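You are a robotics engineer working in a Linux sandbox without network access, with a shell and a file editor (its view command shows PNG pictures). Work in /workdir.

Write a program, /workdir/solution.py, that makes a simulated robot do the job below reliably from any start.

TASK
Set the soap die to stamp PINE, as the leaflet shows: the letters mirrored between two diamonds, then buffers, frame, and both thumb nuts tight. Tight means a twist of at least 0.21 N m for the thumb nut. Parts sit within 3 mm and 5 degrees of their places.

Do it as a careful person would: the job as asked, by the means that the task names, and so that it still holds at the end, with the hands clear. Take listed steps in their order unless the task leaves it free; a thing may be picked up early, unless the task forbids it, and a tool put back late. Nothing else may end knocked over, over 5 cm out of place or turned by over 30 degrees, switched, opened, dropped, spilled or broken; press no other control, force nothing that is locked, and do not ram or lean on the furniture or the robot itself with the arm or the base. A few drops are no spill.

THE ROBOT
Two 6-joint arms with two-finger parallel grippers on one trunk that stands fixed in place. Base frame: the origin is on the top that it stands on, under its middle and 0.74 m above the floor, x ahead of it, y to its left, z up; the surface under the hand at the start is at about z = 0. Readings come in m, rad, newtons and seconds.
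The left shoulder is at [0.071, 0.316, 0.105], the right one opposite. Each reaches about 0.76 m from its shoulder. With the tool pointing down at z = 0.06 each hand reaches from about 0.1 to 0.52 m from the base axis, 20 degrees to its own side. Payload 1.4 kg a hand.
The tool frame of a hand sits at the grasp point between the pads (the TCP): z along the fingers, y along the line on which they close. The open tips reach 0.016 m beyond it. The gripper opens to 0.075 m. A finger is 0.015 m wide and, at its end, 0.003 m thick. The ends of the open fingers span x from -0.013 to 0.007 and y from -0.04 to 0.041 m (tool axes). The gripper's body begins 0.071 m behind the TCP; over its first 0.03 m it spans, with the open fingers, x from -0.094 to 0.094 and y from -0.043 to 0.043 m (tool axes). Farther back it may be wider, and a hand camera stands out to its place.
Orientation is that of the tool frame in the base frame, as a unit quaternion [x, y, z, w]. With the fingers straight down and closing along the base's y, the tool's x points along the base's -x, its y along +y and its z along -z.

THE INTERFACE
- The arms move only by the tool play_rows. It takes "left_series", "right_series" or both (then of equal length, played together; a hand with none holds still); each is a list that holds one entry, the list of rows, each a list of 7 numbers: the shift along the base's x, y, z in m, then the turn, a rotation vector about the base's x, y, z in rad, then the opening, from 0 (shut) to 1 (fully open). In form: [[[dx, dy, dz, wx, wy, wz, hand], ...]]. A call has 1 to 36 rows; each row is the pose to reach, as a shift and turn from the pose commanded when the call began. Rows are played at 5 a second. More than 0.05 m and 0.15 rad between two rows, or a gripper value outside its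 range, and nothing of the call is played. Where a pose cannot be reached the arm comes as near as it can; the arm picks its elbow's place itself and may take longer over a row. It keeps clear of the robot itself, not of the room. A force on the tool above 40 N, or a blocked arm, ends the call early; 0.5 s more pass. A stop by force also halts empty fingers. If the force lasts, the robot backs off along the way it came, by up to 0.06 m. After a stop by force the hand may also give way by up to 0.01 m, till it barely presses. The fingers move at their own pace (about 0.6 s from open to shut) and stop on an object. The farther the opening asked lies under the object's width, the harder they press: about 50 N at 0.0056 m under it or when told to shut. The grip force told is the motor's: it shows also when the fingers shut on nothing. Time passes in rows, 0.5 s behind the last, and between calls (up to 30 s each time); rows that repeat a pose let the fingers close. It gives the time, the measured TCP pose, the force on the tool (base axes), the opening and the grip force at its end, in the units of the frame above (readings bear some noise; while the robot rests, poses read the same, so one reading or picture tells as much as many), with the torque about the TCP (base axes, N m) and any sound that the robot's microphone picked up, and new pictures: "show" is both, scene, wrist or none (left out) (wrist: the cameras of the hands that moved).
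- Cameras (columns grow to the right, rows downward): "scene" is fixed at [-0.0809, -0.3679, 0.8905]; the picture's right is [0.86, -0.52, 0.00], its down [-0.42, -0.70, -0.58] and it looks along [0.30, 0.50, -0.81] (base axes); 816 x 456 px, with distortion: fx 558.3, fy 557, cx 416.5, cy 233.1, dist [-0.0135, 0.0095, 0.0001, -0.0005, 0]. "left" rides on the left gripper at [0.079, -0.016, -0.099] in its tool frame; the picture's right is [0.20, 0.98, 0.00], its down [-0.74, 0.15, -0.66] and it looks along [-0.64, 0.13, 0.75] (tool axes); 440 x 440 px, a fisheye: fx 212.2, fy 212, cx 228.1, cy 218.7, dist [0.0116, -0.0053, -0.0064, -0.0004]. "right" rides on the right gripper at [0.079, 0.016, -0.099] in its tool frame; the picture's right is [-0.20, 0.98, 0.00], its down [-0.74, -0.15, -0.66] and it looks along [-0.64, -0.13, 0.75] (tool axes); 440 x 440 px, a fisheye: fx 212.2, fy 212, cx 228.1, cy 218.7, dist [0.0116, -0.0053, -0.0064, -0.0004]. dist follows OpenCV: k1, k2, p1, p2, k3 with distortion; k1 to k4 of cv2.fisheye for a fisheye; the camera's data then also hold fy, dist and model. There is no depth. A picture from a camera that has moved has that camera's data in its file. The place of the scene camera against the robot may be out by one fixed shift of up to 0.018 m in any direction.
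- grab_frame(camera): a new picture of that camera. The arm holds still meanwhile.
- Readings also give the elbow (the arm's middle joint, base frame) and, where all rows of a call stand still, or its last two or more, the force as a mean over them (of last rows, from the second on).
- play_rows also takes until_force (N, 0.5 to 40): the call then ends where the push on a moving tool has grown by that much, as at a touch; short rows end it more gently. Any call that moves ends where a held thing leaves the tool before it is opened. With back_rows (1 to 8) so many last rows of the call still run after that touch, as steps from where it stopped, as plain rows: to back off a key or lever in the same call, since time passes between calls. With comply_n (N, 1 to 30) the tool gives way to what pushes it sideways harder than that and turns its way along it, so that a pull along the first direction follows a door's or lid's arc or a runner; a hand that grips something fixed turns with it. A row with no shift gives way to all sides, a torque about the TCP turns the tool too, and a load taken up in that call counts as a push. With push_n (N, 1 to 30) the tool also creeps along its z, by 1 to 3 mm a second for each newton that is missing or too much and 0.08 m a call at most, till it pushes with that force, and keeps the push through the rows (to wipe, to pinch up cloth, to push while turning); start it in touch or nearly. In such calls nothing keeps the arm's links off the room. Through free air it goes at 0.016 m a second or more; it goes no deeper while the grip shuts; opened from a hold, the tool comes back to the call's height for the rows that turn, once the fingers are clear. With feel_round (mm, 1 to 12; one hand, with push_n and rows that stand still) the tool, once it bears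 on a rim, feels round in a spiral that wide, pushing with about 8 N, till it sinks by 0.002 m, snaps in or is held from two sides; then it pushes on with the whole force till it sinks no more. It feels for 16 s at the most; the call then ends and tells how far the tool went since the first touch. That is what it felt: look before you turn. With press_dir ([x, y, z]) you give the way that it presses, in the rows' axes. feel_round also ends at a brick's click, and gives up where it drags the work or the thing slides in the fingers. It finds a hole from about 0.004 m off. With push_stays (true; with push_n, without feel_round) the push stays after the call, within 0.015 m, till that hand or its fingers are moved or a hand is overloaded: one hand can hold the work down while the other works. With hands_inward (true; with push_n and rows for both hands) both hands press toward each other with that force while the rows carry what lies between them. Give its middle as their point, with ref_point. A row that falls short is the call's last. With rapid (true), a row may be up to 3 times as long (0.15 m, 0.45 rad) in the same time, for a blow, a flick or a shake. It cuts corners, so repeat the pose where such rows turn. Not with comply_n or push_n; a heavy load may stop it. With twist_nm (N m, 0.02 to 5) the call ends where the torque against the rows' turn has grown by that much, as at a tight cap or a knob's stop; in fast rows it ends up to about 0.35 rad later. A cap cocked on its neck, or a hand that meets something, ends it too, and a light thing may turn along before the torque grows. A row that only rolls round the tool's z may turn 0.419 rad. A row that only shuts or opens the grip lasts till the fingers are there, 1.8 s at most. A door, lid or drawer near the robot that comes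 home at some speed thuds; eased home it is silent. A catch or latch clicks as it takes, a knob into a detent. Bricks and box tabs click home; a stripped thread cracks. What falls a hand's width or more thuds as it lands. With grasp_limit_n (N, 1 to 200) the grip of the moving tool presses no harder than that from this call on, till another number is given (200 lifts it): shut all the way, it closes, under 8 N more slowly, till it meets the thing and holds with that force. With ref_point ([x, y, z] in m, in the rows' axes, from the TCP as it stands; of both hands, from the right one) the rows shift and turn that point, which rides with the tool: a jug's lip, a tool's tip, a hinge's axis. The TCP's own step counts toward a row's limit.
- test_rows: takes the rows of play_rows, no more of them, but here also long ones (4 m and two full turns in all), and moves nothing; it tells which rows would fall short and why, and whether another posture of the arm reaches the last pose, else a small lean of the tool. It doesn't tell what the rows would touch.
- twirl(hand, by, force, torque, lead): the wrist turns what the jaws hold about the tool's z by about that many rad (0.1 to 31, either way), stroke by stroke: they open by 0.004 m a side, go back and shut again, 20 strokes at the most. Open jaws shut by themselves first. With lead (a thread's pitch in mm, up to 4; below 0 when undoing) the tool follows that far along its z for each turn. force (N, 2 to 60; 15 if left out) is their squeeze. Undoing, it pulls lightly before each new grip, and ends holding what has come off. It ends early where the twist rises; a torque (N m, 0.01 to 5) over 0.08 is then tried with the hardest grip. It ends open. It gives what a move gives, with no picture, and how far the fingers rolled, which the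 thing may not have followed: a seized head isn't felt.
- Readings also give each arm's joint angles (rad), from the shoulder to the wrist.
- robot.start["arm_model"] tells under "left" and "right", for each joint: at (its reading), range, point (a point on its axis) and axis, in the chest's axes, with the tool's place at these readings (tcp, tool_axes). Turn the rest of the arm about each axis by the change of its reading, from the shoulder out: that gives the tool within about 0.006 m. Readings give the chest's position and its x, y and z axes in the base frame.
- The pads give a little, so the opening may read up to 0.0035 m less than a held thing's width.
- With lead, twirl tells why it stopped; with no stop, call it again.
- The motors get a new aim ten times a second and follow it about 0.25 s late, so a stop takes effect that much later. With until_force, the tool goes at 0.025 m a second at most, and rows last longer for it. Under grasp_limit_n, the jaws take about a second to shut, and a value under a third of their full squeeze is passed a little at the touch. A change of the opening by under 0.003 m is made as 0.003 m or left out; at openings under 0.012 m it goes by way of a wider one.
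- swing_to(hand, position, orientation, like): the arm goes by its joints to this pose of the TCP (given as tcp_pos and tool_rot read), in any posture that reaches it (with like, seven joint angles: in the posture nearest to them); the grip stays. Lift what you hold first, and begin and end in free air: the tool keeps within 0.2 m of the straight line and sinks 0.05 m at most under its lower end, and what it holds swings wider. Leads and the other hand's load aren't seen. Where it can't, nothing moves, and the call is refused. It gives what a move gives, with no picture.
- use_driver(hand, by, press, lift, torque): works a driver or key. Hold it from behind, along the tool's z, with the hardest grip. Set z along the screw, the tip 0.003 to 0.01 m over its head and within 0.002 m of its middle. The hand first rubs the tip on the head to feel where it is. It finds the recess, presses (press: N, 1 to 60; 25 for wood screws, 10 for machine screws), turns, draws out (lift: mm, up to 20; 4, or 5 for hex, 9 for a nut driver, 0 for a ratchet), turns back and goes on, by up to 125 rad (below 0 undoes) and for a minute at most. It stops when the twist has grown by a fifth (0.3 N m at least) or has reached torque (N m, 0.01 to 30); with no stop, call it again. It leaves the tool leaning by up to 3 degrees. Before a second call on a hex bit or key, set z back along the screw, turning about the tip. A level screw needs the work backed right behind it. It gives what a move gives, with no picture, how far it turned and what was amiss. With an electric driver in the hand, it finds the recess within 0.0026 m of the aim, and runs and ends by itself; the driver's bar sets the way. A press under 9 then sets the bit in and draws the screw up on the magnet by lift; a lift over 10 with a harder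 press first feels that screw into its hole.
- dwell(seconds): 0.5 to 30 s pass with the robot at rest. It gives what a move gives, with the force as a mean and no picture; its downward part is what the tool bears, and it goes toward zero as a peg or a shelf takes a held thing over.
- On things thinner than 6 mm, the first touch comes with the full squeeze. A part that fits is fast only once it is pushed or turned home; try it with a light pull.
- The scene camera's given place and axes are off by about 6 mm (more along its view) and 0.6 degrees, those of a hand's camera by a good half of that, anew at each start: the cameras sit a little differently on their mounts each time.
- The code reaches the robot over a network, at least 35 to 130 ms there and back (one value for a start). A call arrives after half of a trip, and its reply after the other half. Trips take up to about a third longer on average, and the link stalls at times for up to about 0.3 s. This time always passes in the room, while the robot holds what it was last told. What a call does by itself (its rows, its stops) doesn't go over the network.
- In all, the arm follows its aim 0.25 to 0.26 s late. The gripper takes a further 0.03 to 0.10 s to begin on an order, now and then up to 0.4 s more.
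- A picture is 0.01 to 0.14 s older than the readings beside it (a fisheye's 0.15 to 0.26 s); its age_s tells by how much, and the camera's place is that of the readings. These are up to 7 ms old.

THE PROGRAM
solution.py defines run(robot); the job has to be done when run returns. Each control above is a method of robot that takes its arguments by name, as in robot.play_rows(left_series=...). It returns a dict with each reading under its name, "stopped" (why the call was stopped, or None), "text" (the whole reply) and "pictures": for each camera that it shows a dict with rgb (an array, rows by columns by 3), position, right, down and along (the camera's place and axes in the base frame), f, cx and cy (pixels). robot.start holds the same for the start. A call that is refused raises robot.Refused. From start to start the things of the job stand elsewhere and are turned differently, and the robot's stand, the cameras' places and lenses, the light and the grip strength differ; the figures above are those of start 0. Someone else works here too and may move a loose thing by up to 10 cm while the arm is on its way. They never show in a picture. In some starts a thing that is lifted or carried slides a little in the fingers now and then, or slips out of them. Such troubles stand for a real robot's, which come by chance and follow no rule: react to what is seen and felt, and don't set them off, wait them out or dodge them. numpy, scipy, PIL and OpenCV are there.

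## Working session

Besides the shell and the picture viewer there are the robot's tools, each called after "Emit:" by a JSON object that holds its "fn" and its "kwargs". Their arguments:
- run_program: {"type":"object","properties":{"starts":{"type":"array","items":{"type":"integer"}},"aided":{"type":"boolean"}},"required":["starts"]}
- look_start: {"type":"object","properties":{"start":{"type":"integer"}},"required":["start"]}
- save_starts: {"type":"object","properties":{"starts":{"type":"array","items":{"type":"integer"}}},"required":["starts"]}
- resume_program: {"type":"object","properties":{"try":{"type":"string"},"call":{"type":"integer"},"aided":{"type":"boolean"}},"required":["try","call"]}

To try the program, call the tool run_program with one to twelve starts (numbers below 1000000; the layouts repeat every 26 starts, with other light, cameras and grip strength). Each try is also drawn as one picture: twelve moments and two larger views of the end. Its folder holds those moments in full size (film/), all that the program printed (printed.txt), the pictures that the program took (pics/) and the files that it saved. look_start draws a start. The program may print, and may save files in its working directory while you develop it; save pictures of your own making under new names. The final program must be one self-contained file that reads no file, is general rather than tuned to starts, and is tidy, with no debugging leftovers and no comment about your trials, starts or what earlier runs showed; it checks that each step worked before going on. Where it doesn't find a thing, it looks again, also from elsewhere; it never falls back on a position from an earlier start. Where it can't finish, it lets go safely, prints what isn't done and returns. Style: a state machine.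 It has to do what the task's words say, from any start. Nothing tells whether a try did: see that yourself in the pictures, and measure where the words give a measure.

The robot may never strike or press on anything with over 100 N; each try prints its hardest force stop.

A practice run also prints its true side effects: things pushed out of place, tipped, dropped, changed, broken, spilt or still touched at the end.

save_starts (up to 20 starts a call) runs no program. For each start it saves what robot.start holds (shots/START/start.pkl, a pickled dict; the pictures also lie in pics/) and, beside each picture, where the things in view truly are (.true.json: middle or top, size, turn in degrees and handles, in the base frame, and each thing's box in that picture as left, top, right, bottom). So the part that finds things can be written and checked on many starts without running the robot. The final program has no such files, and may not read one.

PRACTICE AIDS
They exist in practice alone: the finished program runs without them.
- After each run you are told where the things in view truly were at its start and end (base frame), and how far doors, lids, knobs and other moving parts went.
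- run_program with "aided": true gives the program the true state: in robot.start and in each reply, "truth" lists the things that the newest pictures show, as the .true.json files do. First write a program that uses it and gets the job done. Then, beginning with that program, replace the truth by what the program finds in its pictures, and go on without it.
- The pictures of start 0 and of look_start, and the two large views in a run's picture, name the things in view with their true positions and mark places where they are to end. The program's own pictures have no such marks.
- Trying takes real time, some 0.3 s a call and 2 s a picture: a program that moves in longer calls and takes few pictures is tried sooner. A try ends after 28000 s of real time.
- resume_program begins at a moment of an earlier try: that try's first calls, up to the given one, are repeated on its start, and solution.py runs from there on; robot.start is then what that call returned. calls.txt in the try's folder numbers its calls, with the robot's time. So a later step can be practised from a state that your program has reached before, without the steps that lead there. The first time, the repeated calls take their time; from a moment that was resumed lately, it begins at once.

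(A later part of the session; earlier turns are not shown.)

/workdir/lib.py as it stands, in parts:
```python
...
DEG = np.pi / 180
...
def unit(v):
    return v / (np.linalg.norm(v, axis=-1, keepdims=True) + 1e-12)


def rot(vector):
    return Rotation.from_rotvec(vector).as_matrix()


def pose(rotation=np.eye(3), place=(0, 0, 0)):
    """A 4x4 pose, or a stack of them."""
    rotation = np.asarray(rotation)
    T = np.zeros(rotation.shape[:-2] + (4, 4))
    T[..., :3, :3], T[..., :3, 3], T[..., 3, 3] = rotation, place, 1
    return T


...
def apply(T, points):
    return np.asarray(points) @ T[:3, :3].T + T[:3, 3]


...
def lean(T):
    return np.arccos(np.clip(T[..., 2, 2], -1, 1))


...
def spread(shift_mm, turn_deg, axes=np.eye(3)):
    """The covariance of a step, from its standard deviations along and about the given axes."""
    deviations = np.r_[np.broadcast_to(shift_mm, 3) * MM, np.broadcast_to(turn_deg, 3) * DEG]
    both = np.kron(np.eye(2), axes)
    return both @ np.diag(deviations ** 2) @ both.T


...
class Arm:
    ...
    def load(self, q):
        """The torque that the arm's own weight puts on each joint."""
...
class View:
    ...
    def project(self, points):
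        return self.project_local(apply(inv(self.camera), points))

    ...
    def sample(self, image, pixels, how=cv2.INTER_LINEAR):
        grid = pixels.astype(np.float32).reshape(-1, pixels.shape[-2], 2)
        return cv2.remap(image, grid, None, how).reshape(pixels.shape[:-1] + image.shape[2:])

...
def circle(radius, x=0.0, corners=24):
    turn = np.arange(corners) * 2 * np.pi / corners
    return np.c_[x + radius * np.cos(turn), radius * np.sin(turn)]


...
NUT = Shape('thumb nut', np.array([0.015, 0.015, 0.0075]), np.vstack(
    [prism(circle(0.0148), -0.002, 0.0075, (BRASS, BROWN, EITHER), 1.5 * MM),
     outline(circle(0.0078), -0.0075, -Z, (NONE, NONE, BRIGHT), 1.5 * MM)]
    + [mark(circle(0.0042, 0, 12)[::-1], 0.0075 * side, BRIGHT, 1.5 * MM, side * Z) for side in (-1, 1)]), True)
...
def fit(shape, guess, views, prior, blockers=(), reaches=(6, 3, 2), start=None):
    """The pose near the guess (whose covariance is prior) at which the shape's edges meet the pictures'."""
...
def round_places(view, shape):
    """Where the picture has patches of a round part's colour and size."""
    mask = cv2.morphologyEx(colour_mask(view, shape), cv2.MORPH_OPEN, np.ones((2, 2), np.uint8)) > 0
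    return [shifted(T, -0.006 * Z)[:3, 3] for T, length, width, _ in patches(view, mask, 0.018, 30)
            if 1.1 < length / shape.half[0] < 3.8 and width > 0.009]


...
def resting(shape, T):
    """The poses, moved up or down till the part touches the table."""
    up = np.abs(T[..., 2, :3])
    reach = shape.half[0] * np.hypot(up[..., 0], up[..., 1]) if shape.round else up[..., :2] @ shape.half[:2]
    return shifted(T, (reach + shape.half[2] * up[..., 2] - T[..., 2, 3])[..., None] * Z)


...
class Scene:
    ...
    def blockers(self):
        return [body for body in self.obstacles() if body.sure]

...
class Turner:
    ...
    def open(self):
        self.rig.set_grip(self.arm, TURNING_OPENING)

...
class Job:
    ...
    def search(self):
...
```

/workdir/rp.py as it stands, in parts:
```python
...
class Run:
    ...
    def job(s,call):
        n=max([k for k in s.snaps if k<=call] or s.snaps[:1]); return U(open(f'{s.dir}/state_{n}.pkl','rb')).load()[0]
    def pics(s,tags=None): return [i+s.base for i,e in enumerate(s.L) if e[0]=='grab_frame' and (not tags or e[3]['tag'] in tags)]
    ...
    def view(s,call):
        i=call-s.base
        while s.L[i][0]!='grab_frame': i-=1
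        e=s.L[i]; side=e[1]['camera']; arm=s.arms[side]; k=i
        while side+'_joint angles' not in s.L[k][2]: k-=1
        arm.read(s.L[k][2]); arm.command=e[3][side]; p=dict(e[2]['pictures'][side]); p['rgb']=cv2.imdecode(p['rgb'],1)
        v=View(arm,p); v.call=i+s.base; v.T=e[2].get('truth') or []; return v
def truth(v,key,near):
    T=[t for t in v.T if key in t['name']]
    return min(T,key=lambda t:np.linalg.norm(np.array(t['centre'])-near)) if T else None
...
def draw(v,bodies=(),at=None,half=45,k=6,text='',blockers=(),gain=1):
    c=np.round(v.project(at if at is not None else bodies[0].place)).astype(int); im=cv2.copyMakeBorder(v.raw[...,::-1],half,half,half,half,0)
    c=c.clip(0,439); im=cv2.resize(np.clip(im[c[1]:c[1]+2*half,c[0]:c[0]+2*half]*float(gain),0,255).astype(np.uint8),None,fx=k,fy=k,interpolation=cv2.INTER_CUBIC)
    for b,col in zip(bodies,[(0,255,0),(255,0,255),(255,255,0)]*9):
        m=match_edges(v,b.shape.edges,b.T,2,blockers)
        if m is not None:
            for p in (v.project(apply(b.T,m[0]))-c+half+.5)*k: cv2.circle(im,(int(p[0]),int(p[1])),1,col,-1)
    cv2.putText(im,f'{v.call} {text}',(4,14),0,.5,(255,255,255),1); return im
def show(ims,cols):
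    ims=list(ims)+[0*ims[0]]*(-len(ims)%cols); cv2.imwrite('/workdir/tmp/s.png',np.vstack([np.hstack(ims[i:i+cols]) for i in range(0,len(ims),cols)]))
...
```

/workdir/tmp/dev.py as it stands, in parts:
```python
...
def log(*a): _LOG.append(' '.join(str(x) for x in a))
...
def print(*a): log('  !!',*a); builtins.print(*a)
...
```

```bash
cd /workdir && sed -n 311,620p src/90_job.py
```

```text
            self.scene.find_stands([view])
            self.scene.scan(view, [part.shape])
            self.examined = True
            raise Setback('the part is not where it was')
        part.T = found.T
        return view

    def reach(self):
        rig, arm, hold = self.rig, self.move.arm, self.move.hold
        arm.grip = min(self.move.width + PICK_SPARE, FULL_OPENING)
        rig.go(arm, climb(arm, posture(arm, self.part.T @ hold), HAND_HULL)[-1])
        self.sight_part(6, (12, 8, 4, 2, 2))
        rig.settle(arm, shifted(self.part.T @ hold, 0.02 * Z), tries=1, speed=0.012)
        self.sight_part(2.5, (6, 3, 2))
        rig.settle(arm, self.part.T @ hold, 1.2 * MM, 4)
        if np.linalg.norm(step_to(arm.tool, self.part.T @ hold)[:3] * [0.8, 0.8, 1]) > 3.5 * MM:
            arm.barred.append(self.part.T @ hold)
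            self.lose_part()
            raise Setback('the fingers do not get round the part')
        return self.grasp

    def grasp(self):
        move, shape = self.move, self.part.shape
        view = self.sight_part(1.5, (4, 2, 2))
        self.lose_part()
        self.rig.set_grip(move.arm, 0, grasp_limit_n=GRIP_FORCE.get(shape, HARDEST_GRIP))
        # The fingers centre the part and square it to their faces; along them it stays as it was seen.
        slack = step_to(inv(move.hold), inv(view.tool) @ self.part.T) * [1, 0, 1, 0, 1, 0]
        carried = Carried(move.arm, shape, move.width, moved(inv(move.hold), slack))
        if not carried.present:
            move.arm.barred.append(view.tool)
            raise Setback('the fingers have missed the part')
        self.carried = carried
        self.rig.lift(move.arm, carried.hull)
        return self.carry

    # ---- bringing it to its place

    def sight_carried(self):
        view = self.rig.look(self.carried.arm)
        self.carried.sight(view, self.scene.obstacles())
        return view

    def carry(self):
        move, carried = self.move, self.carried
        self.sight_carried()
        above = shifted(move.goal, (self.step.rim if move.final else 0) * Z) @ inv(carried.T)
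        self.rig.go(move.arm, climb(move.arm, posture(move.arm, above), carried.hull)[-1], carried.hull)
        return self.aim if move.final else self.lay_down

    def lay_down(self):
        """Sets the part on the table, to take it up again in a better way."""
        move, carried, view = self.move, self.carried, self.sight_carried()
        reach = carried.shape.half[:2] + 0.02
        around = apply(upright(move.goal, 0), np.c_[reach * np.mgrid[-1:1:15j, -1:1:15j].reshape(2, -1).T, np.zeros(225)])
        if np.mean(view.sees(around, [carried.body]) & ~shows_table(view, around)) > 0.25:
            self.scene.clutter.append(Body(carried.shape, move.goal))
            raise Setback('the spot on the table is not free')
        low = posture(move.arm, shifted(move.goal, 0.005 * Z) @ inv(carried.T))
        self.rig.follow({move.arm: climb(move.arm, low, carried.hull)[::-1]}, 0.012)
        self.rig.straight(move.arm, shifted(move.goal, -(LAYING_GAP + 2 * MM) * Z) @ inv(carried.T), 0.004)
        laid = self.release()
        self.step.relays += 1
        self.clue, self.examined = shifted(move.rest, (laid.place - move.goal[:3, 3]) * [1, 1, 0]), True
        self.scene.note(Body(laid.shape, self.clue, sure=max(lean(move.start), lean(laid.T)) < 5 * DEG))
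        if self.step.relays > MOST_RELAYS:
            raise Setback('the part is not to be had in a good grip')
        return self.recover if self.quitting else self.locate

    def release(self):
        carried, body = self.carried, self.carried.body
        self.carried, self.clue = None, body.T
        self.rig.set_grip(carried.arm, carried.width + RELEASE_SPARE)
        self.rig.lift(carried.arm)
        return body

    def sight_seat(self):
        """Finds the tool's pose that puts the held part on its seat, from a view that has both."""
        die = self.scene.die_in(self.sight_carried(), [self.carried.body])
        self.target = die @ inv(self.scene.die.T) @ self.move.goal @ inv(self.carried.T)
        posture(self.move.arm, self.target)

    def aim(self):
        arm = self.move.arm
        self.sight_seat()
        for _ in range(3):
            self.rig.settle(arm, shifted(self.target, (self.step.rim + 0.006) * Z), tries=1, speed=0.012)
            self.sight_seat()
            miss = step_to(arm.tool, self.target)
            if np.linalg.norm(miss[:2]) < 2.5 * MM and np.linalg.norm(miss[3:]) < 2 * DEG:
                break
        return self.feel_height

    def dab(self, aim, above):
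        """Lowers the part from a height till it bears on something. Returns how far it is off the aim."""
        rig, arm, rim = self.rig, self.move.arm, self.step.rim
        rig.settle(arm, shifted(aim, (rim + above) * Z))
        rig.straight(arm, shifted(aim, (rim - DAB_DEPTH) * Z), 0.003)
        return step_to(aim, arm.tool)

    def feel_height(self):
        """Touches the part down beside its seat, which tells its height better than a picture does, and
        how the tool drifts on its way down."""
        arm = self.move.arm
        aside = 0.007 * self.target[:3, 1] if self.step.shape.round else 0.01 * self.scene.die.T[:3, 1]
        off = self.dab(shifted(self.target, aside), 0.006)
        stayed_aside = np.linalg.norm(off[:2]) < 4 * MM
        self.drift = 0.7 * off * SIDEWAYS * stayed_aside
        if stayed_aside:
            self.carried.hangs_lower(off[2] - self.step.rim + TOUCH_GIVE)
        self.rig.straight(arm, shifted(arm.tool, 0.005 * Z))
        self.sight_seat()
        return self.insert

    def insert(self):
        """Dabs the part at its seat, a little elsewhere after each miss, till it sinks in."""
        arm, rim = self.move.arm, self.step.rim
        search = Search(self.step.shape, self.move.goal[:3, :3])
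        for dab in range(MOST_DABS):
            aim = moved(self.target, search.best() - self.drift)
            off = self.dab(aim, 2.5 * MM)
            if CAUGHT_DEPTH < rim - off[2] < SUNK_DEPTH:
                self.rig.straight(arm, shifted(aim, (rim - 1.7 * DAB_DEPTH) * Z), 0.003)
            if rim - step_to(aim, arm.tool)[2] > SUNK_DEPTH:
                return self.start_thread if self.step.shape is NUT else self.press_home
            self.drift = (self.drift + off * SIDEWAYS) / 2
            search.missed(step_to(self.target, arm.tool))
            self.rig.straight(arm, shifted(arm.tool, 3.5 * MM * Z))
            if dab % 2 == 1:
                self.sight_seat()
        raise Setback('the part does not go in')

    def press_home(self):
        """Presses the part down to its seat, jiggling it where it catches on the way."""
        arm = self.move.arm
        home = shifted(self.target, step_to(self.target, arm.tool)[:3] * [0.7, 0.7, 0] - 4 * MM * Z)
        for jiggle in (1.5 * MM, 2.5 * MM, 3.5 * MM, 0):
            self.rig.straight(arm, home, 0.005)
            height = step_to(self.target, arm.tool)[2]
            if height < 3.5 * MM:
                self.release()
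                return self.check
            ring = np.c_[circle(jiggle, corners=8), np.full(8, height)]
            self.rig.follow({arm: arm.solve(np.array([shifted(home, offset) for offset in ring]))[0]}, 0.002)
        raise Setback('the part does not go home')

    def start_thread(self):
        """Turns the nut back on its stud as far as the arm goes, and then forward under a light push."""
        arm, stud = self.move.arm, (self.target @ self.carried.T)[:3, 3]
        self.carried, self.clue = None, self.carried.body.T
        turner = Turner(self.rig, arm, stud, shifted(self.target, THREAD_LENGTH * Z))
        if turner.first - 15 * DEG < turner.roll < turner.last + 15 * DEG:
            with contextlib.suppress(Stopped):
                turner.roll_to(turner.first, 0.003)
                turner.roll_to(turner.last, 0.006, twist_nm=0.4)
        turner.open()
        self.rig.lift(arm)
        return self.check

    # ---- checking

    def is_seated(self, step, view):
        """Whether a view shows a step's part on its seat."""
        scene = self.scene
        others = [scene.die] + scene.studs + [body for body in scene.seated if body is not step.body]
        die = scene.die_in(view, [Body(step.shape, step.seat(scene.die.T))])
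        guess = shifted(step.seat(die), (THREAD_LENGTH / 2 if step.shape is NUT and not step.tight else 0) * Z)
        prior = spread((1, 1, 4), 2) if step.shape is NUT else spread((2, 2, 1), (1.5, 1.5, 3))
        found = fit(step.shape, guess, [view], prior, others, (6, 4, 2, 2))
        if step.shape in BLOCKS.values():
            _, glyph, T = read_glyph(view, found.T[:3, 3], found.T[2, 3] + 0.013)
            if glyph is not step.shape or abs(step.turn(T, die)) > 25 * DEG:
                return False
        return found.good(0.45, 14) and step.takes(found.T, die)

    def confirm(self, step, arm):
        """Looks at a step's seat from where the arm is, and if that is not enough from two more sides."""
        place = step.seat(self.scene.die.T)[:3, 3]
        return (self.is_seated(step, self.rig.look(arm))
                or any(self.is_seated(step, self.look_at(place, 0.11, roll)) for roll in (-50, 50)))

    def check(self):
        if not self.confirm(self.step, self.move.arm):
            raise Setback('the part is not on its seat')
        return self.accept

    def accept(self):
        self.scene.forget(self.part)
        self.step.body = Body(self.step.shape, self.step.seat(self.scene.die.T))
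        self.scene.seated.append(self.step.body)
        self.clue, self.examined = None, False
        for arm in self.rig.arms:
            arm.barred.clear()
        return self.choose

    # ---- tightening

    def reach_nut(self):
        rig, stud = self.rig, self.step.body.place
        arm = min(rig.arms, key=lambda arm: abs(arm.radius(stud) - 0.26))
        arm.grip = TURNING_OPENING
        rig.go(arm, viewpoint(arm, stud, 0.09))
        stud = self.step.seat(self.scene.die_in(rig.look(arm)))[:3, 3]
        turner = self.turner = Turner(rig, arm, stud, hand_down((*stud[:2], TURNING_HEIGHT), arm.azimuth(stud)))
        if turner.last - turner.first < 40 * DEG:
            raise Setback('there is no room to turn the nut')
        turner.roll, self.turns = turner.first, 0
        rig.go(arm, posture(arm, turner.tools(turner.roll)))
        return self.tighten if self.step.tight else self.run_down

    def run_down(self):
        """One stroke: the fingers take the nut and turn it bit by bit, till the twist rises or the arm is at its end."""
        turner = self.turner
        self.turns += (turner.last - turner.first) / (2 * np.pi)
        if self.turns > MOST_TURNS:
            self.step.tries += 3
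            raise Setback('the nut does not get tight')
        turner.open()
        turner.roll_to(turner.first)
        turner.shut()
        while turner.roll < turner.last:
            if turner.nudge(16 * DEG, 2 * MM) > SEATING_TWIST:
                return self.tighten
        return self.run_down

    def tighten(self):
        """Turns the nut on in small steps till the twist, beyond that of the idle wrist, is enough."""
        turner = self.turner
        turner.open()
        turner.roll_to(max(turner.first, turner.roll - 75 * DEG))
        idle = np.mean([turner.nudge(2 * DEG) for _ in range(5)][1:])
        turner.shut()
        twists = [0]
        while turner.roll < turner.last and len(twists) <= 20:
            twists.append(turner.nudge((2 if twists[-1] < TIGHT_TWIST else 0.5) * DEG) - idle)
            if min(twists[-2:]) > TIGHT_TWIST:
                turner.open()
                self.rig.lift(turner.arm)
                self.step.tight = True
                return self.check_nut
        return self.run_down

    def check_nut(self):
        if not self.confirm(self.step, self.turner.arm):
            self.step.tight = False
            self.step.tries += 3
            raise Setback('the nut is not down on the frame')
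        self.to_tighten.pop(0)
        return self.choose

    # ---- after a setback, and at the end

    def recover(self):
        """Gets the hands up, puts down what they hold, and goes on from there."""
        rig, carried = self.rig, self.carried
        if carried and carried.present:
            rig.lift(carried.arm, carried.hull)
            self.move = self.allowed_move(lambda: plan_put_down(self.scene, carried))
            if not self.move:
                raise Setback('there is no place to put the part down')
            return self.carry
        if carried:
            self.carried, self.clue = None, carried.body.T
        for arm in rig.arms:
            if arm.grip == 0:
                rig.set_grip(arm, arm.opening + 0.012)
            if lowest(arm, arm.q, HAND_HULL) < TRAVEL_HEIGHT - 0.005:
                rig.lift(arm)
        return self.finish if self.quitting else self.choose if self.ready else self.survey

    def let_go(self):
        """The last resort: a held part is lowered on to whatever lies under it and left there."""
        if self.carried:
            arm, body = self.carried.arm, self.carried.body
            with contextlib.suppress(Stopped):
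                self.rig.straight(arm, shifted(arm.tool, resting(body.shape, body.T)[:3, 3] - body.place), 0.004, until_force=8)
            self.release()
        return self.report

    def finish(self):
        self.rig.park(self.rig.arms)
        return self.report

    def report(self):
        left = [step.name for step in self.steps if not step.body]
        left += [f'tightening the {step.name}' for step in self.steps[-2:] if not step.tight]
        print('Not done: ' + ', '.join(left) + '.' if left else 'The die is set, and both thumb nuts are tight.')


def run(robot):
    Job(robot).run()
```

```bash
cd /workdir && cat rp.py && cat exp/dev.py && cat exp/e22.py && cat exp/common.py && cat mk.sh build.py
```

```text
"""Run(name): replay of a dev run. .view(call), .truth(call,key,near), .job(call); draw(view,bodies)"""
import pickle,glob,re,cv2,numpy as np,lib
from lib import *
np.set_printoptions(linewidth=200,suppress=True,precision=1)
SH={s.name:s for s in [LEAFLET,DIE,TRAY,BOARD,PEG,STUD,FRAME,BUFFER,NUT,*BLOCKS.values()]}
def S(step): return ' '.join('%.1f'%x for x in np.asarray(step)*[1e3,1e3,1e3,1/DEG,1/DEG,1/DEG])
def F(f): return f"{f.support:.2f}/{f.count}"
class U(pickle.Unpickler):
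    def persistent_load(s,k): return SH[k[1]] if k[0]=='shape' else None if k[0]=='rec' else getattr(lib,k[1],lib.Job)
class Run:
    def __init__(s,name):
        s.dir=glob.glob('/workdir/runs/'+name)[0]; s.L=pickle.load(open(s.dir+'/log.pkl','rb')); s.base=s.L[0][1].get('base',0)
        s.snaps=sorted(int(re.findall(r'state_(\d+)',f)[0]) for f in glob.glob(s.dir+'/state_*.pkl')); s.j=s.job(0); s.arms={a.side:a for a in s.j.rig.arms}
    def job(s,call):
        n=max([k for k in s.snaps if k<=call] or s.snaps[:1]); return U(open(f'{s.dir}/state_{n}.pkl','rb')).load()[0]
    def pics(s,tags=None): return [i+s.base for i,e in enumerate(s.L) if e[0]=='grab_frame' and (not tags or e[3]['tag'] in tags)]
    def tag(s,call): return s.L[call-s.base][3]['tag']
    def view(s,call):
        i=call-s.base
        while s.L[i][0]!='grab_frame': i-=1
        e=s.L[i]; side=e[1]['camera']; arm=s.arms[side]; k=i
        while side+'_joint angles' not in s.L[k][2]: k-=1
        arm.read(s.L[k][2]); arm.command=e[3][side]; p=dict(e[2]['pictures'][side]); p['rgb']=cv2.imdecode(p['rgb'],1)
        v=View(arm,p); v.call=i+s.base; v.T=e[2].get('truth') or []; return v
def truth(v,key,near):
    T=[t for t in v.T if key in t['name']]
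    return min(T,key=lambda t:np.linalg.norm(np.array(t['centre'])-near)) if T else None
def key_of(shape): return {'frame':'die frame','buffer':'buffer','thumb nut':'nut','diamond':'diamond'}.get(shape.name,'letter '+shape.name.lower())
def draw(v,bodies=(),at=None,half=45,k=6,text='',blockers=(),gain=1):
    c=np.round(v.project(at if at is not None else bodies[0].place)).astype(int); im=cv2.copyMakeBorder(v.raw[...,::-1],half,half,half,half,0)
    c=c.clip(0,439); im=cv2.resize(np.clip(im[c[1]:c[1]+2*half,c[0]:c[0]+2*half]*float(gain),0,255).astype(np.uint8),None,fx=k,fy=k,interpolation=cv2.INTER_CUBIC)
    for b,col in zip(bodies,[(0,255,0),(255,0,255),(255,255,0)]*9):
        m=match_edges(v,b.shape.edges,b.T,2,blockers)
        if m is not None:
            for p in (v.project(apply(b.T,m[0]))-c+half+.5)*k: cv2.circle(im,(int(p[0]),int(p[1])),1,col,-1)
    cv2.putText(im,f'{v.call} {text}',(4,14),0,.5,(255,255,255),1); return im
def show(ims,cols):
    ims=list(ims)+[0*ims[0]]*(-len(ims)%cols); cv2.imwrite('/workdir/tmp/s.png',np.vstack([np.hstack(ims[i:i+cols]) for i in range(0,len(ims),cols)]))
def upgraded(name):
    """Run whose calibration is solved anew with the present error model"""
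    r=Run(name)
    for a in r.j.rig.arms:
        if len(a.errors)!=len(ERROR_MEAN): a.home,a.home_load=a.chain(HOME)[0][:3,3],a.load(HOME); a.errors=ERROR_MEAN.copy()
    r.j.scene.calibrate(8); return r
def F(f): return f"{f.support:.2f}/{f.count}"
def V(v): return str((np.asarray(v)*1e3).round().astype(int).tolist()).replace(' ','')
def S(step): return ' '.join('%.1f'%x for x in np.asarray(step)*[1e3,1e3,1e3,1/DEG,1/DEG,1/DEG])
def print(*a): log('  !!',*a); builtins.print(*a)
_FITS=[]; _TW=[]; _fit=fit; _nudge=Turner.nudge; _hang=Carried.hangs_lower
def fit(shape,guess,*a,**k):
    f=_fit(shape,guess,*a,**k); _FITS.append((f,step_to(guess,f.T))); del _FITS[:-20]; return f
def nudge(s,angle,press=0.0):
    t=_nudge(s,angle,press); _TW.append(round(t,2)); return t
def hang(s,d): log('   felt %.1f'%(d*1e3)); _hang(s,d)
Turner.nudge=nudge; Carried.hangs_lower=hang
def LF(): return F(_FITS[-1][0])+' off '+S(_FITS[-1][1]) if _FITS else ''
def rel_truth(s,c):
    t=truth_of(s.rec,key_of(c.shape),c.body.place)
    return 'tz %.0f tilt %s'%(t[0][0][2]-c.body.place[2]*1e3,t[0][2]) if t else ''
class Dev(Job):
    def after(s,name,nxt=None):
        m=s.move; x=''
        if nxt in('recover','report') and name not in('finish',): name+=' FAILED'; x=LF()
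        if name in('choose','locate','carry','insert','press_home','accept','survey','learn_arms','feel_height'): return
        if name=='run_down':
            x=f'max {max(_TW):.2f} {_TW[-4:]}'; _TW.clear()
            if nxt=='run_down': return
        if name.startswith('examine') and 'FAILED' not in name: return
        if name=='search': x=[V(b.place) for b in s.candidates()]
        if name=='plan': x=f"{m.arm.side} {'final' if m.final else 'RELAY'} cost {m.cost:.1f} lean {np.arctan2(-m.hold[0,2],-m.hold[2,2])/DEG:.0f} x {m.hold[0,3]*1e3:.0f} {V(m.start[:3,3])}->{V(m.goal[:3,3])} tilt {lean(m.start)/DEG:.0f}->{lean(m.goal)/DEG:.0f} j6 {m.arm.solve(m.start@m.hold)[0][5]/DEG:.0f} {m.arm.solve(m.goal@m.hold)[0][5]/DEG:.0f}"
        if name=='reach': x=f"{S(step_to(s.part.T@m.hold,m.arm.tool))} {F(_FITS[-1][0])} moved {S(step_to(m.start,s.part.T))}"
        if name=='grasp': x=f"held {S(step_to(inv(m.hold),s.carried.T))} {F(_FITS[-1][0])} open {m.arm.opening} F {s.rig.reply[m.arm.side+'_grasp_force']}"
        if name=='aim': x=f"miss {S(step_to(s.target,m.arm.tool))}"
        if name=='lay_down': x=f"{truth_of(s.rec,key_of(s.step.shape),s.clue[:3,3])}"
        if name in('check','check_nut'): x=f"{LF()} {truth_of(s.rec,key_of(s.step.shape),s.step.seat(s.scene.die.T)[:3,3])}"
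        if name=='reach_nut': x=f"{s.turner.arm.side} {s.turner.first/DEG:.0f}..{s.turner.last/DEG:.0f} r {s.turner.arm.radius(s.step.body.place):.3f}"
        if name=='tighten': x=f"turns {s.turns:.1f} {_TW}".replace('0.','.'); _TW.clear()
        if name=='take_stock': x=' '.join(b.shape.name[:3]+V(b.place) for b in [s.scene.die]+s.scene.loose)
        log(s.rec.n,'%.0fs'%s.rig.reply['time_s'],s.step.name[:9],name,x)
    def judge(s,shape,f,ok=True):
        log(s.rec.n,'%.0fs'%s.rig.reply['time_s'],s.step.name[:9],'examine',shape.name,f"{V(f.T[:3,3])} lean {lean(f.T)/DEG:.0f} {F(f)} {ok} {truth_of(s.rec,key_of(s.step.shape),f.T[:3,3])}")
        return Job.judge(s,shape,f,ok)
    def dab(s,aim,above):
        o=Job.dab(s,aim,above); log('   dab',S(step_to(s.target,s.move.arm.tool)),'rim',round(s.step.rim*1e3),'Fz',s.rig.reply[s.move.arm.side+'_ft_force'][2]); return o
    def sight_carried(s):
        c=s.carried; g=c.gripped; v=Job.sight_carried(s); ref=inv(s.move.hold); a=_FITS[-7][0]; b=max((f for f,_ in _FITS[-6:]),key=lambda f:f.support)
        log('     held',s.rec.n,S(step_to(ref,c.T)),F(a),'| slid',S(step_to(ref,inv(v.tool)@b.T)),F(b),'ADOPTED' if c.gripped is not g else '',rel_truth(s,c))
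        return v
class Exp(Dev): pass
def run(robot): drive(Exp,robot)
class Exp(Dev):
    """lets each of a few parts fall once during its carry, then goes on with the job"""
    def take_stock(s):
        nxt=Dev.take_stock(s); s.rng=np.random.default_rng(int(abs(s.scene.marks[TRAY].place[0])*1e6)); s.dropped=set()
        s.todrop=set(s.rng.choice(6,2,replace=False).tolist())|{int(s.rng.choice([6,7])),int(s.rng.choice([9,10]))}
        return nxt
    def carry(s):
        k=s.steps.index(s.step)
        if k in s.todrop and k not in s.dropped:
            s.dropped.add(k); arm=s.carried.arm; rng=s.rng; at=s.carried.body.place
            free=s.scene.free_places(BUFFER)[:,:3,3]; free=free[(np.abs(arm.radius(free)-.28)<.08)&(np.abs(arm.azimuth(free))<1.2)&(np.abs(free[:,1])<.45)]
            spot=free[rng.integers(len(free))] if len(free) and rng.random()<.6 else at
            for _ in range(30):
                q,ok=arm.solve(polar_pose(arm,arm.azimuth(spot),arm.radius(spot),.075,rng.uniform(20,50)*DEG,rng.uniform(-80,80)*DEG),EASY_ELBOW_BEND)
                if ok and s.rig.allows(arm,route(arm,q,s.carried.hull)): s.rig.go(arm,q,s.carried.hull); break
            s.rig.set_grip(arm,.06); s.rig.robot.dwell(seconds=1); log('DROP',s.step.name,V(s.carried.body.place))
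        return Dev.carry(s)
import pickle, traceback, builtins, time
np.set_printoptions(linewidth=220, suppress=True, precision=1)
_LOG=[]
def log(*a): _LOG.append(' '.join(str(x) for x in a))
def S(step): return (np.asarray(step)*[1e3,1e3,1e3,1/DEG,1/DEG,1/DEG]).round(1)
class Rec:
    """wraps the robot, logs every call"""
    def __init__(s, robot):
        s.robot=robot; s.Refused=robot.Refused; s.start=robot.start; s.log=[('start',{},s.pack(robot.start),None)]; s.rig=None; s.tag=None; s.truth=None; s.pics=0
    def pack(s,r):
        r={k:v for k,v in r.items() if k!='text'}; r['pictures']={k:{**p,'rgb':cv2.imencode('.png',p['rgb'])[1]} for k,p in (r.get('pictures') or {}).items() if k!='scene'}; return r
    def __getattr__(s,name):
        def f(**k):
            r=getattr(s.robot,name)(**k); s.truth=r.get('truth') or s.truth; s.pics+=name=='grab_frame'
            s.log.append((name,{a:b for a,b in k.items() if 'series' not in a},s.pack(r),{'tag':s.tag,**({a.side:a.command.copy() for a in s.rig.arms} if s.rig else {})})); return r
        return f
    def save(s): pickle.dump(s.log,open('log.pkl','wb')); open('log.txt','w').write('\n'.join(_LOG)+'\n')
def truth_of(rec,key,near=None):
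    T=[t for t in rec.truth or [] if key in t['name']]
    if near is not None and T: T=[min(T,key=lambda t:np.linalg.norm(np.array(t['centre'])-near))]
    return [((np.array(t['centre'])*1e3).astype(int).tolist(),t['yaw'],t['tilt']) for t in T]
def key_of(shape): return {'frame':'die frame','buffer':'buffer','thumb nut':'nut','diamond':'diamond'}.get(shape.name,'letter '+shape.name.lower())
RESUME=None; SNAP=('choose',)
SHAPES={s.name:s for s in [LEAFLET,DIE,TRAY,BOARD,PEG,STUD,FRAME,BUFFER,NUT,*BLOCKS.values()]}
class Pk(pickle.Pickler):
    def persistent_id(s,o):
        if isinstance(o,Shape): return ('shape',o.name)
        if isinstance(o,Rec): return ('rec',0)
        if isinstance(o,type) and globals().get(o.__name__) is o and o.__module__==Rec.__module__: return ('class',o.__name__)
def thaw(path,rec,scope):
    class U(pickle.Unpickler):
        def persistent_load(s,k): return SHAPES[k[1]] if k[0]=='shape' else rec if k[0]=='rec' else scope[k[1]]
    return U(open(path,'rb')).load()
def freeze(job,name,n):
    for v in job.scene.views: v.forget_pixels()
    Pk(open(f'state_{n}.pkl','wb')).dump((job,name,n))
def drive(cls,robot):
    rec=Rec(robot); t0=time.time(); rec.base=0
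    if RESUME: job,name,rec.base=thaw(RESUME,rec,globals()); state=getattr(job,name)
    else: job=cls(rec); state=job.survey
    rec.rig=job.rig; job.rec=rec; rec.log[0][1]['base']=rec.base
    try:
        while state:
            rec.tag=state.__name__; nxt=job.advance(state) if hasattr(job,'advance') else state(); job.after(state.__name__,nxt and nxt.__name__); state=nxt
            if state and state.__name__ in SNAP: freeze(job,state.__name__,rec.n)
    except Exception:
        log(traceback.format_exc()[-900:]); builtins.print('CRASH')
    finally:
        log('real %.0f s, cpu %.0f s'%(time.time()-t0,time.process_time()),'pics',rec.pics); rec.save()
Rec.n=property(lambda s:len(s.log)-1+s.base)
#!/bin/bash
cd /workdir; cat exp/common.py "$@" > tmp/dev.py; python3 build.py tmp/dev.py; python3 -m py_compile solution.py
"""python3 build.py [devfile]: src/*.py -> lib.py; solution.py = lib (+ devfile)"""
import glob,sys
s=''.join(open(f).read() for f in sorted(glob.glob('/workdir/src/*.py')))
open('/workdir/lib.py','w').write(s)
if len(sys.argv)>1:
    open('/workdir/solution.py','w').write(s+('' if sys.argv[1]=='final' else '\n\n'+open(sys.argv[1]).read()))
```

```bash
cd /workdir && ls runs | tail -12; for s in 52 55 65 77; do echo == $s; grep -nE "thumb nut" runs/027_start$s/log.txt | grep -vE "  held|dab|felt" | cut -c1-170 | head -24; done
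```

```text
026_start30
026_start35
026_start44
026_start50
027_start52
027_start55
027_start57
027_start65
027_start66
027_start74
027_start76
027_start77
== 52
178:634 1048s left thum examine thumb nut [197,-139,15] lean 0 0.73/182 True [([197, -139, 16], -123.0, 0)]
192:688 1123s right thu examine thumb nut [167,-186,15] lean 0 0.75/182 True [([166, -185, 16], -123.0, 0)]
196:DROP right thumb nut [309,-322,66]
197:  !! right thumb nut: the part has slipped out
201:714 1156s right thu examine thumb nut [414,-331,9] lean 179 0.74/206 True [([414, -331, 8], -12.0, 180)]
208:737 1206s right thu examine thumb nut [278,-166,8] lean 179 0.61/206 True [([262, -179, 17], 122.0, 118)]
216:763 1253s right thu examine thumb nut [266,-168,9] lean 177 0.64/206 True [([266, -168, 8], 81.0, 180)]
224:789 1304s right thu examine thumb nut [277,-171,8] lean 179 0.69/205 True [([276, -171, 8], -11.0, 180)]
232:815 1356s right thu examine thumb nut [273,-168,9] lean 177 0.65/206 True [([262, -179, 17], 93.0, 114)]
240:841 1404s right thu examine thumb nut [273,-170,9] lean 179 0.70/206 True [([273, -169, 8], 17.0, 180)]
248:867 1453s right thu examine thumb nut [275,-170,7] lean 178 0.67/206 True [([261, -180, 17], 101.0, 115)]
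256:896 1507s right thu examine thumb nut [275,-174,9] lean 179 0.65/208 True [([274, -174, 8], 64.0, 180)]
264:923 1557s right thu examine thumb nut [275,-171,8] lean 179 0.67/206 True [([275, -171, 8], -24.0, 180)]
270:  !! right thumb nut: the part is not to be had in a good grip
274:949 1605s right thu examine thumb nut [282,-169,8] lean 179 0.72/206 True [([281, -170, 8], 47.0, 180)]
277:  !! right thumb nut: stopped in row 8 (right hand): the held thing left the tool; the commanded pose is now the measured one
281:970 1643s right thu examine thumb nut [287,-124,6] lean 179 0.71/206 True [([286, -125, 8], 92.0, 180)]
287:  !! right thumb nut: the part is not to be had in a good grip
291:999 1694s right thu examine thumb nut [276,-170,8] lean 178 0.65/206 True [([276, -170, 8], 136.0, 180)]
297:  !! right thumb nut: the part is not to be had in a good grip
301:1025 1744s right thu examine thumb nut [272,-171,8] lean 176 0.64/206 True [([272, -171, 8], -161.0, 180)]
307:  !! right thumb nut: the part is not to be had in a good grip
311:1051 1793s right thu examine thumb nut [270,-172,8] lean 179 0.73/206 True [([270, -172, 8], 117.0, 180)]
317:  !! right thumb nut: the part is not to be had in a good grip
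== 55
174:567 883s left thum examine thumb nut [238,-564,15] lean 0 0.81/184 True [([237, -563, 16], -87.0, 0)]
178:DROP left thumb nut [305,-57,61]
179:  !! left thumb nut: the part has slipped out
183:595 924s left thum examine thumb nut [246,-28,7] lean 179 0.71/207 True [([305, -54, 60], 113.0, 43)]
184:  !! left thumb nut: there is no way to take the part
187:602 948s left thum examine thumb nut [241,-620,15] lean 0 0.81/182 True [([240, -619, 16], -87.0, 0)]
202:688 1054s right thu examine thumb nut [245,-28,9] lean 180 0.67/206 True [([320, -150, 52], -139.0, 0)]
209:714 1115s right thu examine thumb nut [178,64,7] lean 0 0.69/184 True [([178, 65, 8], 38.0, 180)]
211:  !! right thumb nut: the part is not where it was
215:732 1147s right thu examine thumb nut [178,64,5] lean 0 0.77/182 True [([178, 65, 8], 38.0, 180)]
237:  !! right thumb nut: the part is not on its seat
241:819 1266s right thu examine thumb nut [325,-367,12] lean 0 0.91/1 True [([320, -350, 46], -148.0, 180)]
242:825 1275s right thu examine thumb nut [322,-134,12] lean 179 1.00/4 True [([320, -150, 52], -139.0, 0)]
244:843 1304s right thu examine thumb nut [331,-344,16] lean 0 0.00/0 True [([320, -350, 46], -148.0, 180)]
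246:876 1349s right thu examine thumb nut [320,-135,12] lean 94 0.85/12 True [([320, -150, 52], -139.0, 0)]
248:950 1444s right thu examine thumb nut [328,-367,11] lean 36 0.45/18 True [([320, -350, 46], -148.0, 180)]
250:1027 1540s right thu examine thumb nut [317,-368,11] lean 38 0.43/16 True [([320, -350, 46], -148.0, 180)]
251:1033 1549s right thu examine thumb nut [328,-165,16] lean 0 0.00/0 True [([320, -150, 52], -139.0, 0)]
253:1113 1652s right thu examine thumb nut [324,-361,12] lean 90 0.33/2 True [([320, -350, 46], -148.0, 180)]
255:1187 1743s right thu examine thumb nut [332,-166,16] lean 0 0.00/0 True [([320, -150, 52], -139.0, 0)]
257:1220 1790s right thu examine thumb nut [331,-341,16] lean 0 0.00/0 True [([320, -350, 46], -148.0, 180)]
259:1306 1896s right thu examine thumb nut [327,-372,11] lean 43 0.42/36 True [([320, -350, 46], -148.0, 180)]
260:  !! right thumb nut: the part is not to be seen
264:1395 2006s right thu examine thumb nut [332,-342,16] lean 0 0.00/0 True [([320, -350, 46], -148.0, 180)]
== 65
158:485 743s left thum examine thumb nut [233,-10,15] lean 0 0.73/184 True [([232, -9, 16], -89.0, 0)]
162:DROP left thumb nut [239,-20,63]
163:  !! left thumb nut: the part has slipped out
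167:518 802s left thum examine thumb nut [264,-63,13] lean 157 0.88/199 True [([263, -62, 13], 147.0, 158)]
169:  !! left thumb nut: the part is not where it was
172:535 851s left thum examine thumb nut [215,-69,15] lean 4 0.79/178 True [([215, -68, 16], -16.0, 4)]
186:589 926s right thu examine thumb nut [314,-44,1] lean 2 0.74/182 True [([263, -62, 13], 147.0, 158)]
205:  !! right thumb nut: the nut does not get tight
209:  !! right thumb nut: stopped in row 3 (left hand): the held thing left the tool; the commanded pose is now the measured one
213:  !! right thumb nut: the nut is not between the fingers
217:  !! right thumb nut: stopped in row 3 (left hand): the force on the tool passed its limit at 43 N (the readings are from after the stop); the commanded pose is now t
221:  !! right thumb nut: the nut is not between the fingers
225:  !! right thumb nut: stopped in row 3 (left hand): the force on the tool passed its limit at 40 N (the readings are from after the stop); the commanded pose is now t
229:  !! right thumb nut: the nut is not between the fingers
233:  !! right thumb nut: stopped in row 2 (left hand): the force on the tool passed its limit at 40 N (the readings are from after the stop); the commanded pose is now t
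237:  !! right thumb nut: the nut does not get tight
== 77
196:672 989s left thum examine thumb nut [161,-528,16] lean 0 0.80/180 True [([163, -528, 16], -121.0, 0)]
200:DROP left thumb nut [181,-115,64]
201:  !! left thumb nut: the part has slipped out
205:697 1024s left thum examine thumb nut [170,-77,9] lean 177 0.60/207 True [([180, -118, 62], 77.0, 28)]
207:  !! left thumb nut: the fingers do not get round the part
211:722 1076s left thum examine thumb nut [171,-77,8] lean 177 0.65/206 True [([180, -118, 62], 77.0, 28)]
213:  !! left thumb nut: the fingers do not get round the part
217:742 1107s left thum examine thumb nut [171,-77,8] lean 178 0.70/206 True [([180, -118, 62], 77.0, 28)]
219:  !! left thumb nut: the fingers do not get round the part
223:764 1154s left thum examine thumb nut [170,-78,10] lean 178 0.61/205 True [([180, -118, 62], 77.0, 28)]
225:  !! left thumb nut: the fingers do not get round the part
229:784 1185s left thum examine thumb nut [170,-77,10] lean 178 0.66/206 True [([180, -118, 62], 77.0, 28)]
232:  !! left thumb nut: the fingers have missed the part
236:804 1220s left thum examine thumb nut [181,-72,10] lean 179 0.65/175 True [([180, -76, 8], -46.0, 180)]
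237:  !! left thumb nut: there is no way to take the part
240:811 1240s left thum examine thumb nut [132,-576,15] lean 0 0.77/180 True [([134, -576, 16], -121.0, 0)]
256:897 1345s right thu examine thumb nut [180,-72,11] lean 178 0.65/179 True [([180, -76, 8], -46.0, 180)]
257:  !! right thumb nut: there is no way to take the part
261:909 1377s right thu examine thumb nut [181,-71,8] lean 179 0.73/206 True [([180, -76, 8], -46.0, 180)]
263:  !! right thumb nut: the fingers do not get round the part
267:933 1421s right thu examine thumb nut [181,-71,9] lean 179 0.67/206 True [([180, -76, 8], -46.0, 180)]
274:960 1478s right thu examine thumb nut [338,203,6] lean 180 0.75/208 True [([319, 199, 17], 86.0, 116)]
282:986 1518s right thu examine thumb nut [334,196,8] lean 180 0.74/206 True [([318, 198, 17], 91.0, 116)]
290:1015 1565s right thu examine thumb nut [335,202,8] lean 178 0.67/203 True [([335, 202, 8], 165.0, 180)]
```

```bash
cd /workdir && python3 build.py && cat > tmp/n1.py <<'E'
from rp import *
ims=[]
for run,call,at in (('027_start55',714,(178,65,8)),('027_start55',732,(178,65,8)),('027_start65',589,(314,-44,8)),('027_start52',763,(266,-168,8)),('027_start52',634,(197,-139,16))):
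    r=Run(run); r.j=r.job(call); r.arms={a.side:a for a in r.j.rig.arms}
    ps=[p for p in r.pics() if p<=call][-2:]
    for p in ps:
        v=r.view(p); ims.append(draw(v,[],np.array(at)*1e-3,half=30,k=5,text=run[-2:]))
show(ims,4)
E
./py tmp/n1.py
```

```text
(no output)
```

View /workdir/tmp/s.png

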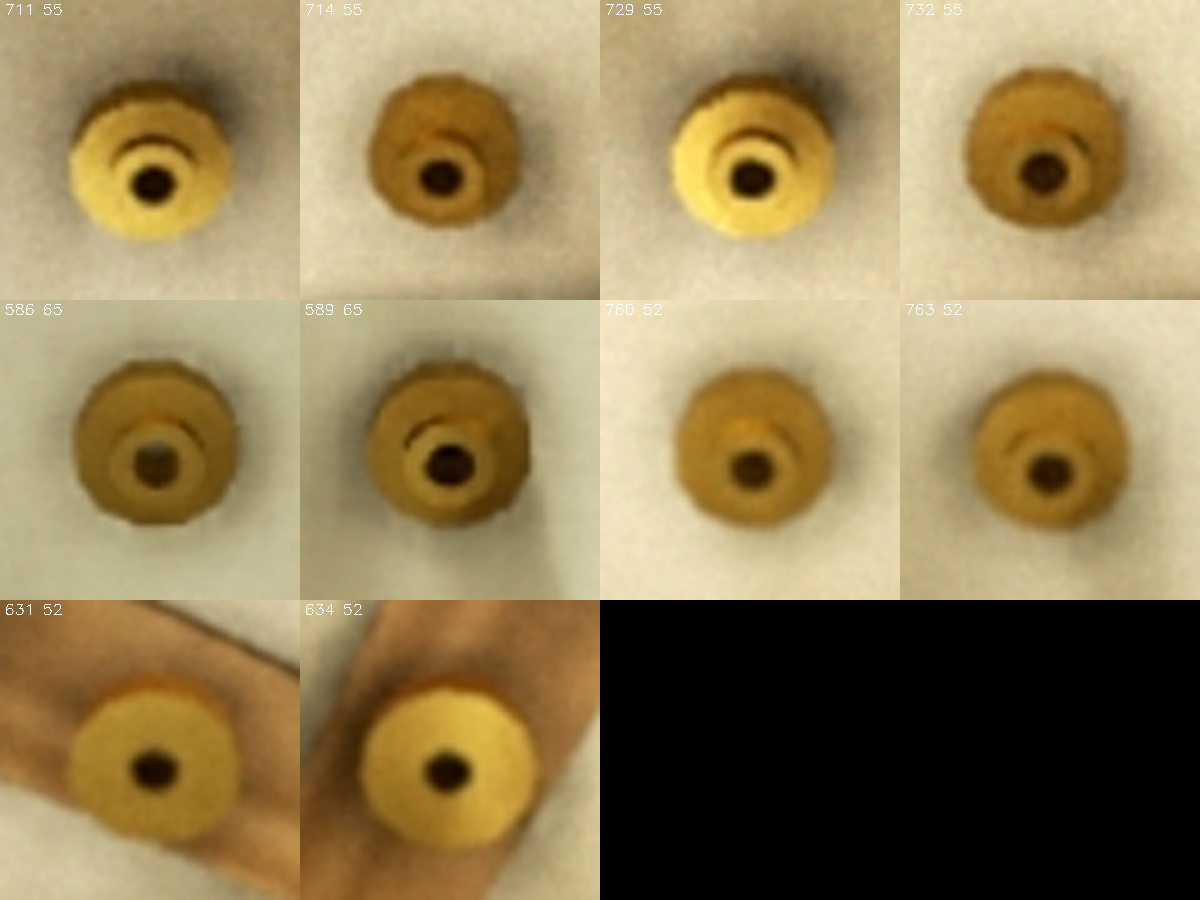

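```bash
cd /workdir && cat > tmp/n2.py <<'E'
"""collect nut/buffer examine pairs -> tmp/pairs.pkl"""
from rp import *
import sys,os
out=[]
for d in sorted(glob.glob('/workdir/runs/02[4567]_start*')):
    name=os.path.basename(d)
    if not os.path.exists(d+'/log.txt') or not glob.glob(d+'/state_*.pkl'): continue
    lines=[l for l in open(d+'/log.txt') if re.search(r'examine.*(thumb nut|buffer)|(thum|thu|buff|buf) examine',l)]
    if not lines: continue
    try: r=Run(name)
    except Exception as e: print(name,e); continue
    for l in lines:
        call=int(l.split()[0]); m=re.search(r'\[(-?\d+),(-?\d+),(-?\d+)\]',l)
        if not m: continue
        at=np.array([int(x) for x in m.groups()])*1e-3
        shape='thumb nut' if 'thu' in l.split('examine')[0] else 'buffer'
        ps=[p for p in r.pics(['examine']) if call-12<p<=call][-2:]
        if len(ps)<2: continue
        t=truth(r.view(ps[-1]),'nut' if shape!='buffer' else 'buffer',at)
        t=t if t and np.linalg.norm(np.array(t['centre'])[:2]-at[:2])<.008 else None
        out.append((name,call,shape,ps,at,t and (t['centre'],t['tilt'])))
pickle.dump(out,open('/workdir/tmp/pairs.pkl','wb')); print(len(out),sum(o[2]!='buffer' for o in out),sum(o[5] is not None for o in out))
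E
time ./py tmp/n2.py
```

```text
259 175 184
real	0m6.136s
user	0m4.570s
sys	0m1.349s
```

```bash
cd /workdir && nproc && cat > tmp/n3.py <<'E'
from rp import *
import sys
from multiprocessing import Pool
P=[p for p in pickle.load(open('/workdir/tmp/pairs.pkl','rb')) if p[2]!='buffer']
def hole(view,T):
    facing=np.sign(unit(view.eye-T[:3,3])@T[:3,2])
    pts=apply(T,np.c_[circle(0.003,corners=12),np.full(12,facing*.0075)]); ring=apply(T,np.c_[circle(0.0058,corners=12),np.full(12,facing*.0075)])
    a,b=(view.sample(view.colour,view.project(p))[:,0] for p in (pts,ring))
    return np.mean(a<.55*np.median(b))
def one(p):
    name,call,shape,ps,at,t=p
    r=Run(name); r.j=r.job(call); r.arms={a.side:a for a in r.j.rig.arms}
    views=[r.view(k) for k in ps]; bl=[b for b in r.j.scene.blockers() if np.linalg.norm(b.place-at)>.012]
    places=[pl for v in views for pl in round_places(v,NUT)]
    place=min(places,key=lambda pl:np.linalg.norm(pl-at),default=at)
    ways=[(0,0)]+[(40,k*45) for k in range(8)]+[(90,k*30) for k in range(6)]; ways+=[(180-a,b+180) for a,b in ways]
    fits=[fit(NUT,pose(rot(Z*b*DEG)@rot(Y*a*DEG),place),views,spread((7,7,4),15),bl,(7,4,2,2)) for a,b in ways]
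    res=[]
    for up in (True,False):
        f=max((f for f in fits if (f.T[2,2]>0)==up),key=lambda f:f.support)
        res.append((f.support,f.count,lean(f.T)/DEG,f.T[2,3]*1e3,(f.T[2,3]-resting(NUT,f.T)[2,3])*1e3,np.mean([hole(v,f.T) for v in views])))
    return name,call,t,res
if __name__=='__main__':
    R=Pool(8).map(one,P); pickle.dump(R,open('/workdir/tmp/n3.pkl','wb'))
    for name,call,t,res in R:
        if max(res[0][0],res[1][0])>.5 and min(res[0][1],res[1][1])>50 and (t is None or t[1]>20 or res[0][0]-res[1][0]<.1):
            print(name[:3]+name[9:],call,t and (round(t[0][2]*1e3),t[1]),*['| %.2f/%d l%.0f z%.0f gap%.0f h%.2f'%x for x in res])
E
time OMP_NUM_THREADS=1 ./py tmp/n3.py
```

```text
2multiprocessing.pool.RemoteTraceback: 
"""
Traceback (most recent call last):
  File "/workdir/tmp/n3.py", line 13, in one
    views=[r.view(k) for k in ps]; bl=[b for b in r.j.scene.blockers() if np.linalg.norm(b.place-at)>.012]
                                                  ~~~~~~~~~~~~~~~~~~^^
  File "/workdir/lib.py", line 1449, in blockers
    return [body for body in self.obstacles() if body.sure]
                             ~~~~~~~~~~~~~~^^
  File "/workdir/lib.py", line 1441, in obstacles
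    bodies = [self.die, self.leaflet] + self.studs + self.loose + self.seated
                        ^^^^^^^^^^^^
AttributeError: 'Scene' object has no attribute 'leaflet'
"""

The above exception was the direct cause of the following exception:

Traceback (most recent call last):
  File "/workdir/tmp/n3.py", line 24, in <module>
    R=Pool(8).map(one,P); pickle.dump(R,open('/workdir/tmp/n3.pkl','wb'))
AttributeError: 'Scene' object has no attribute 'leaflet'

real	0m58.812s
user	1m49.138s
sys	0m5.764s
```

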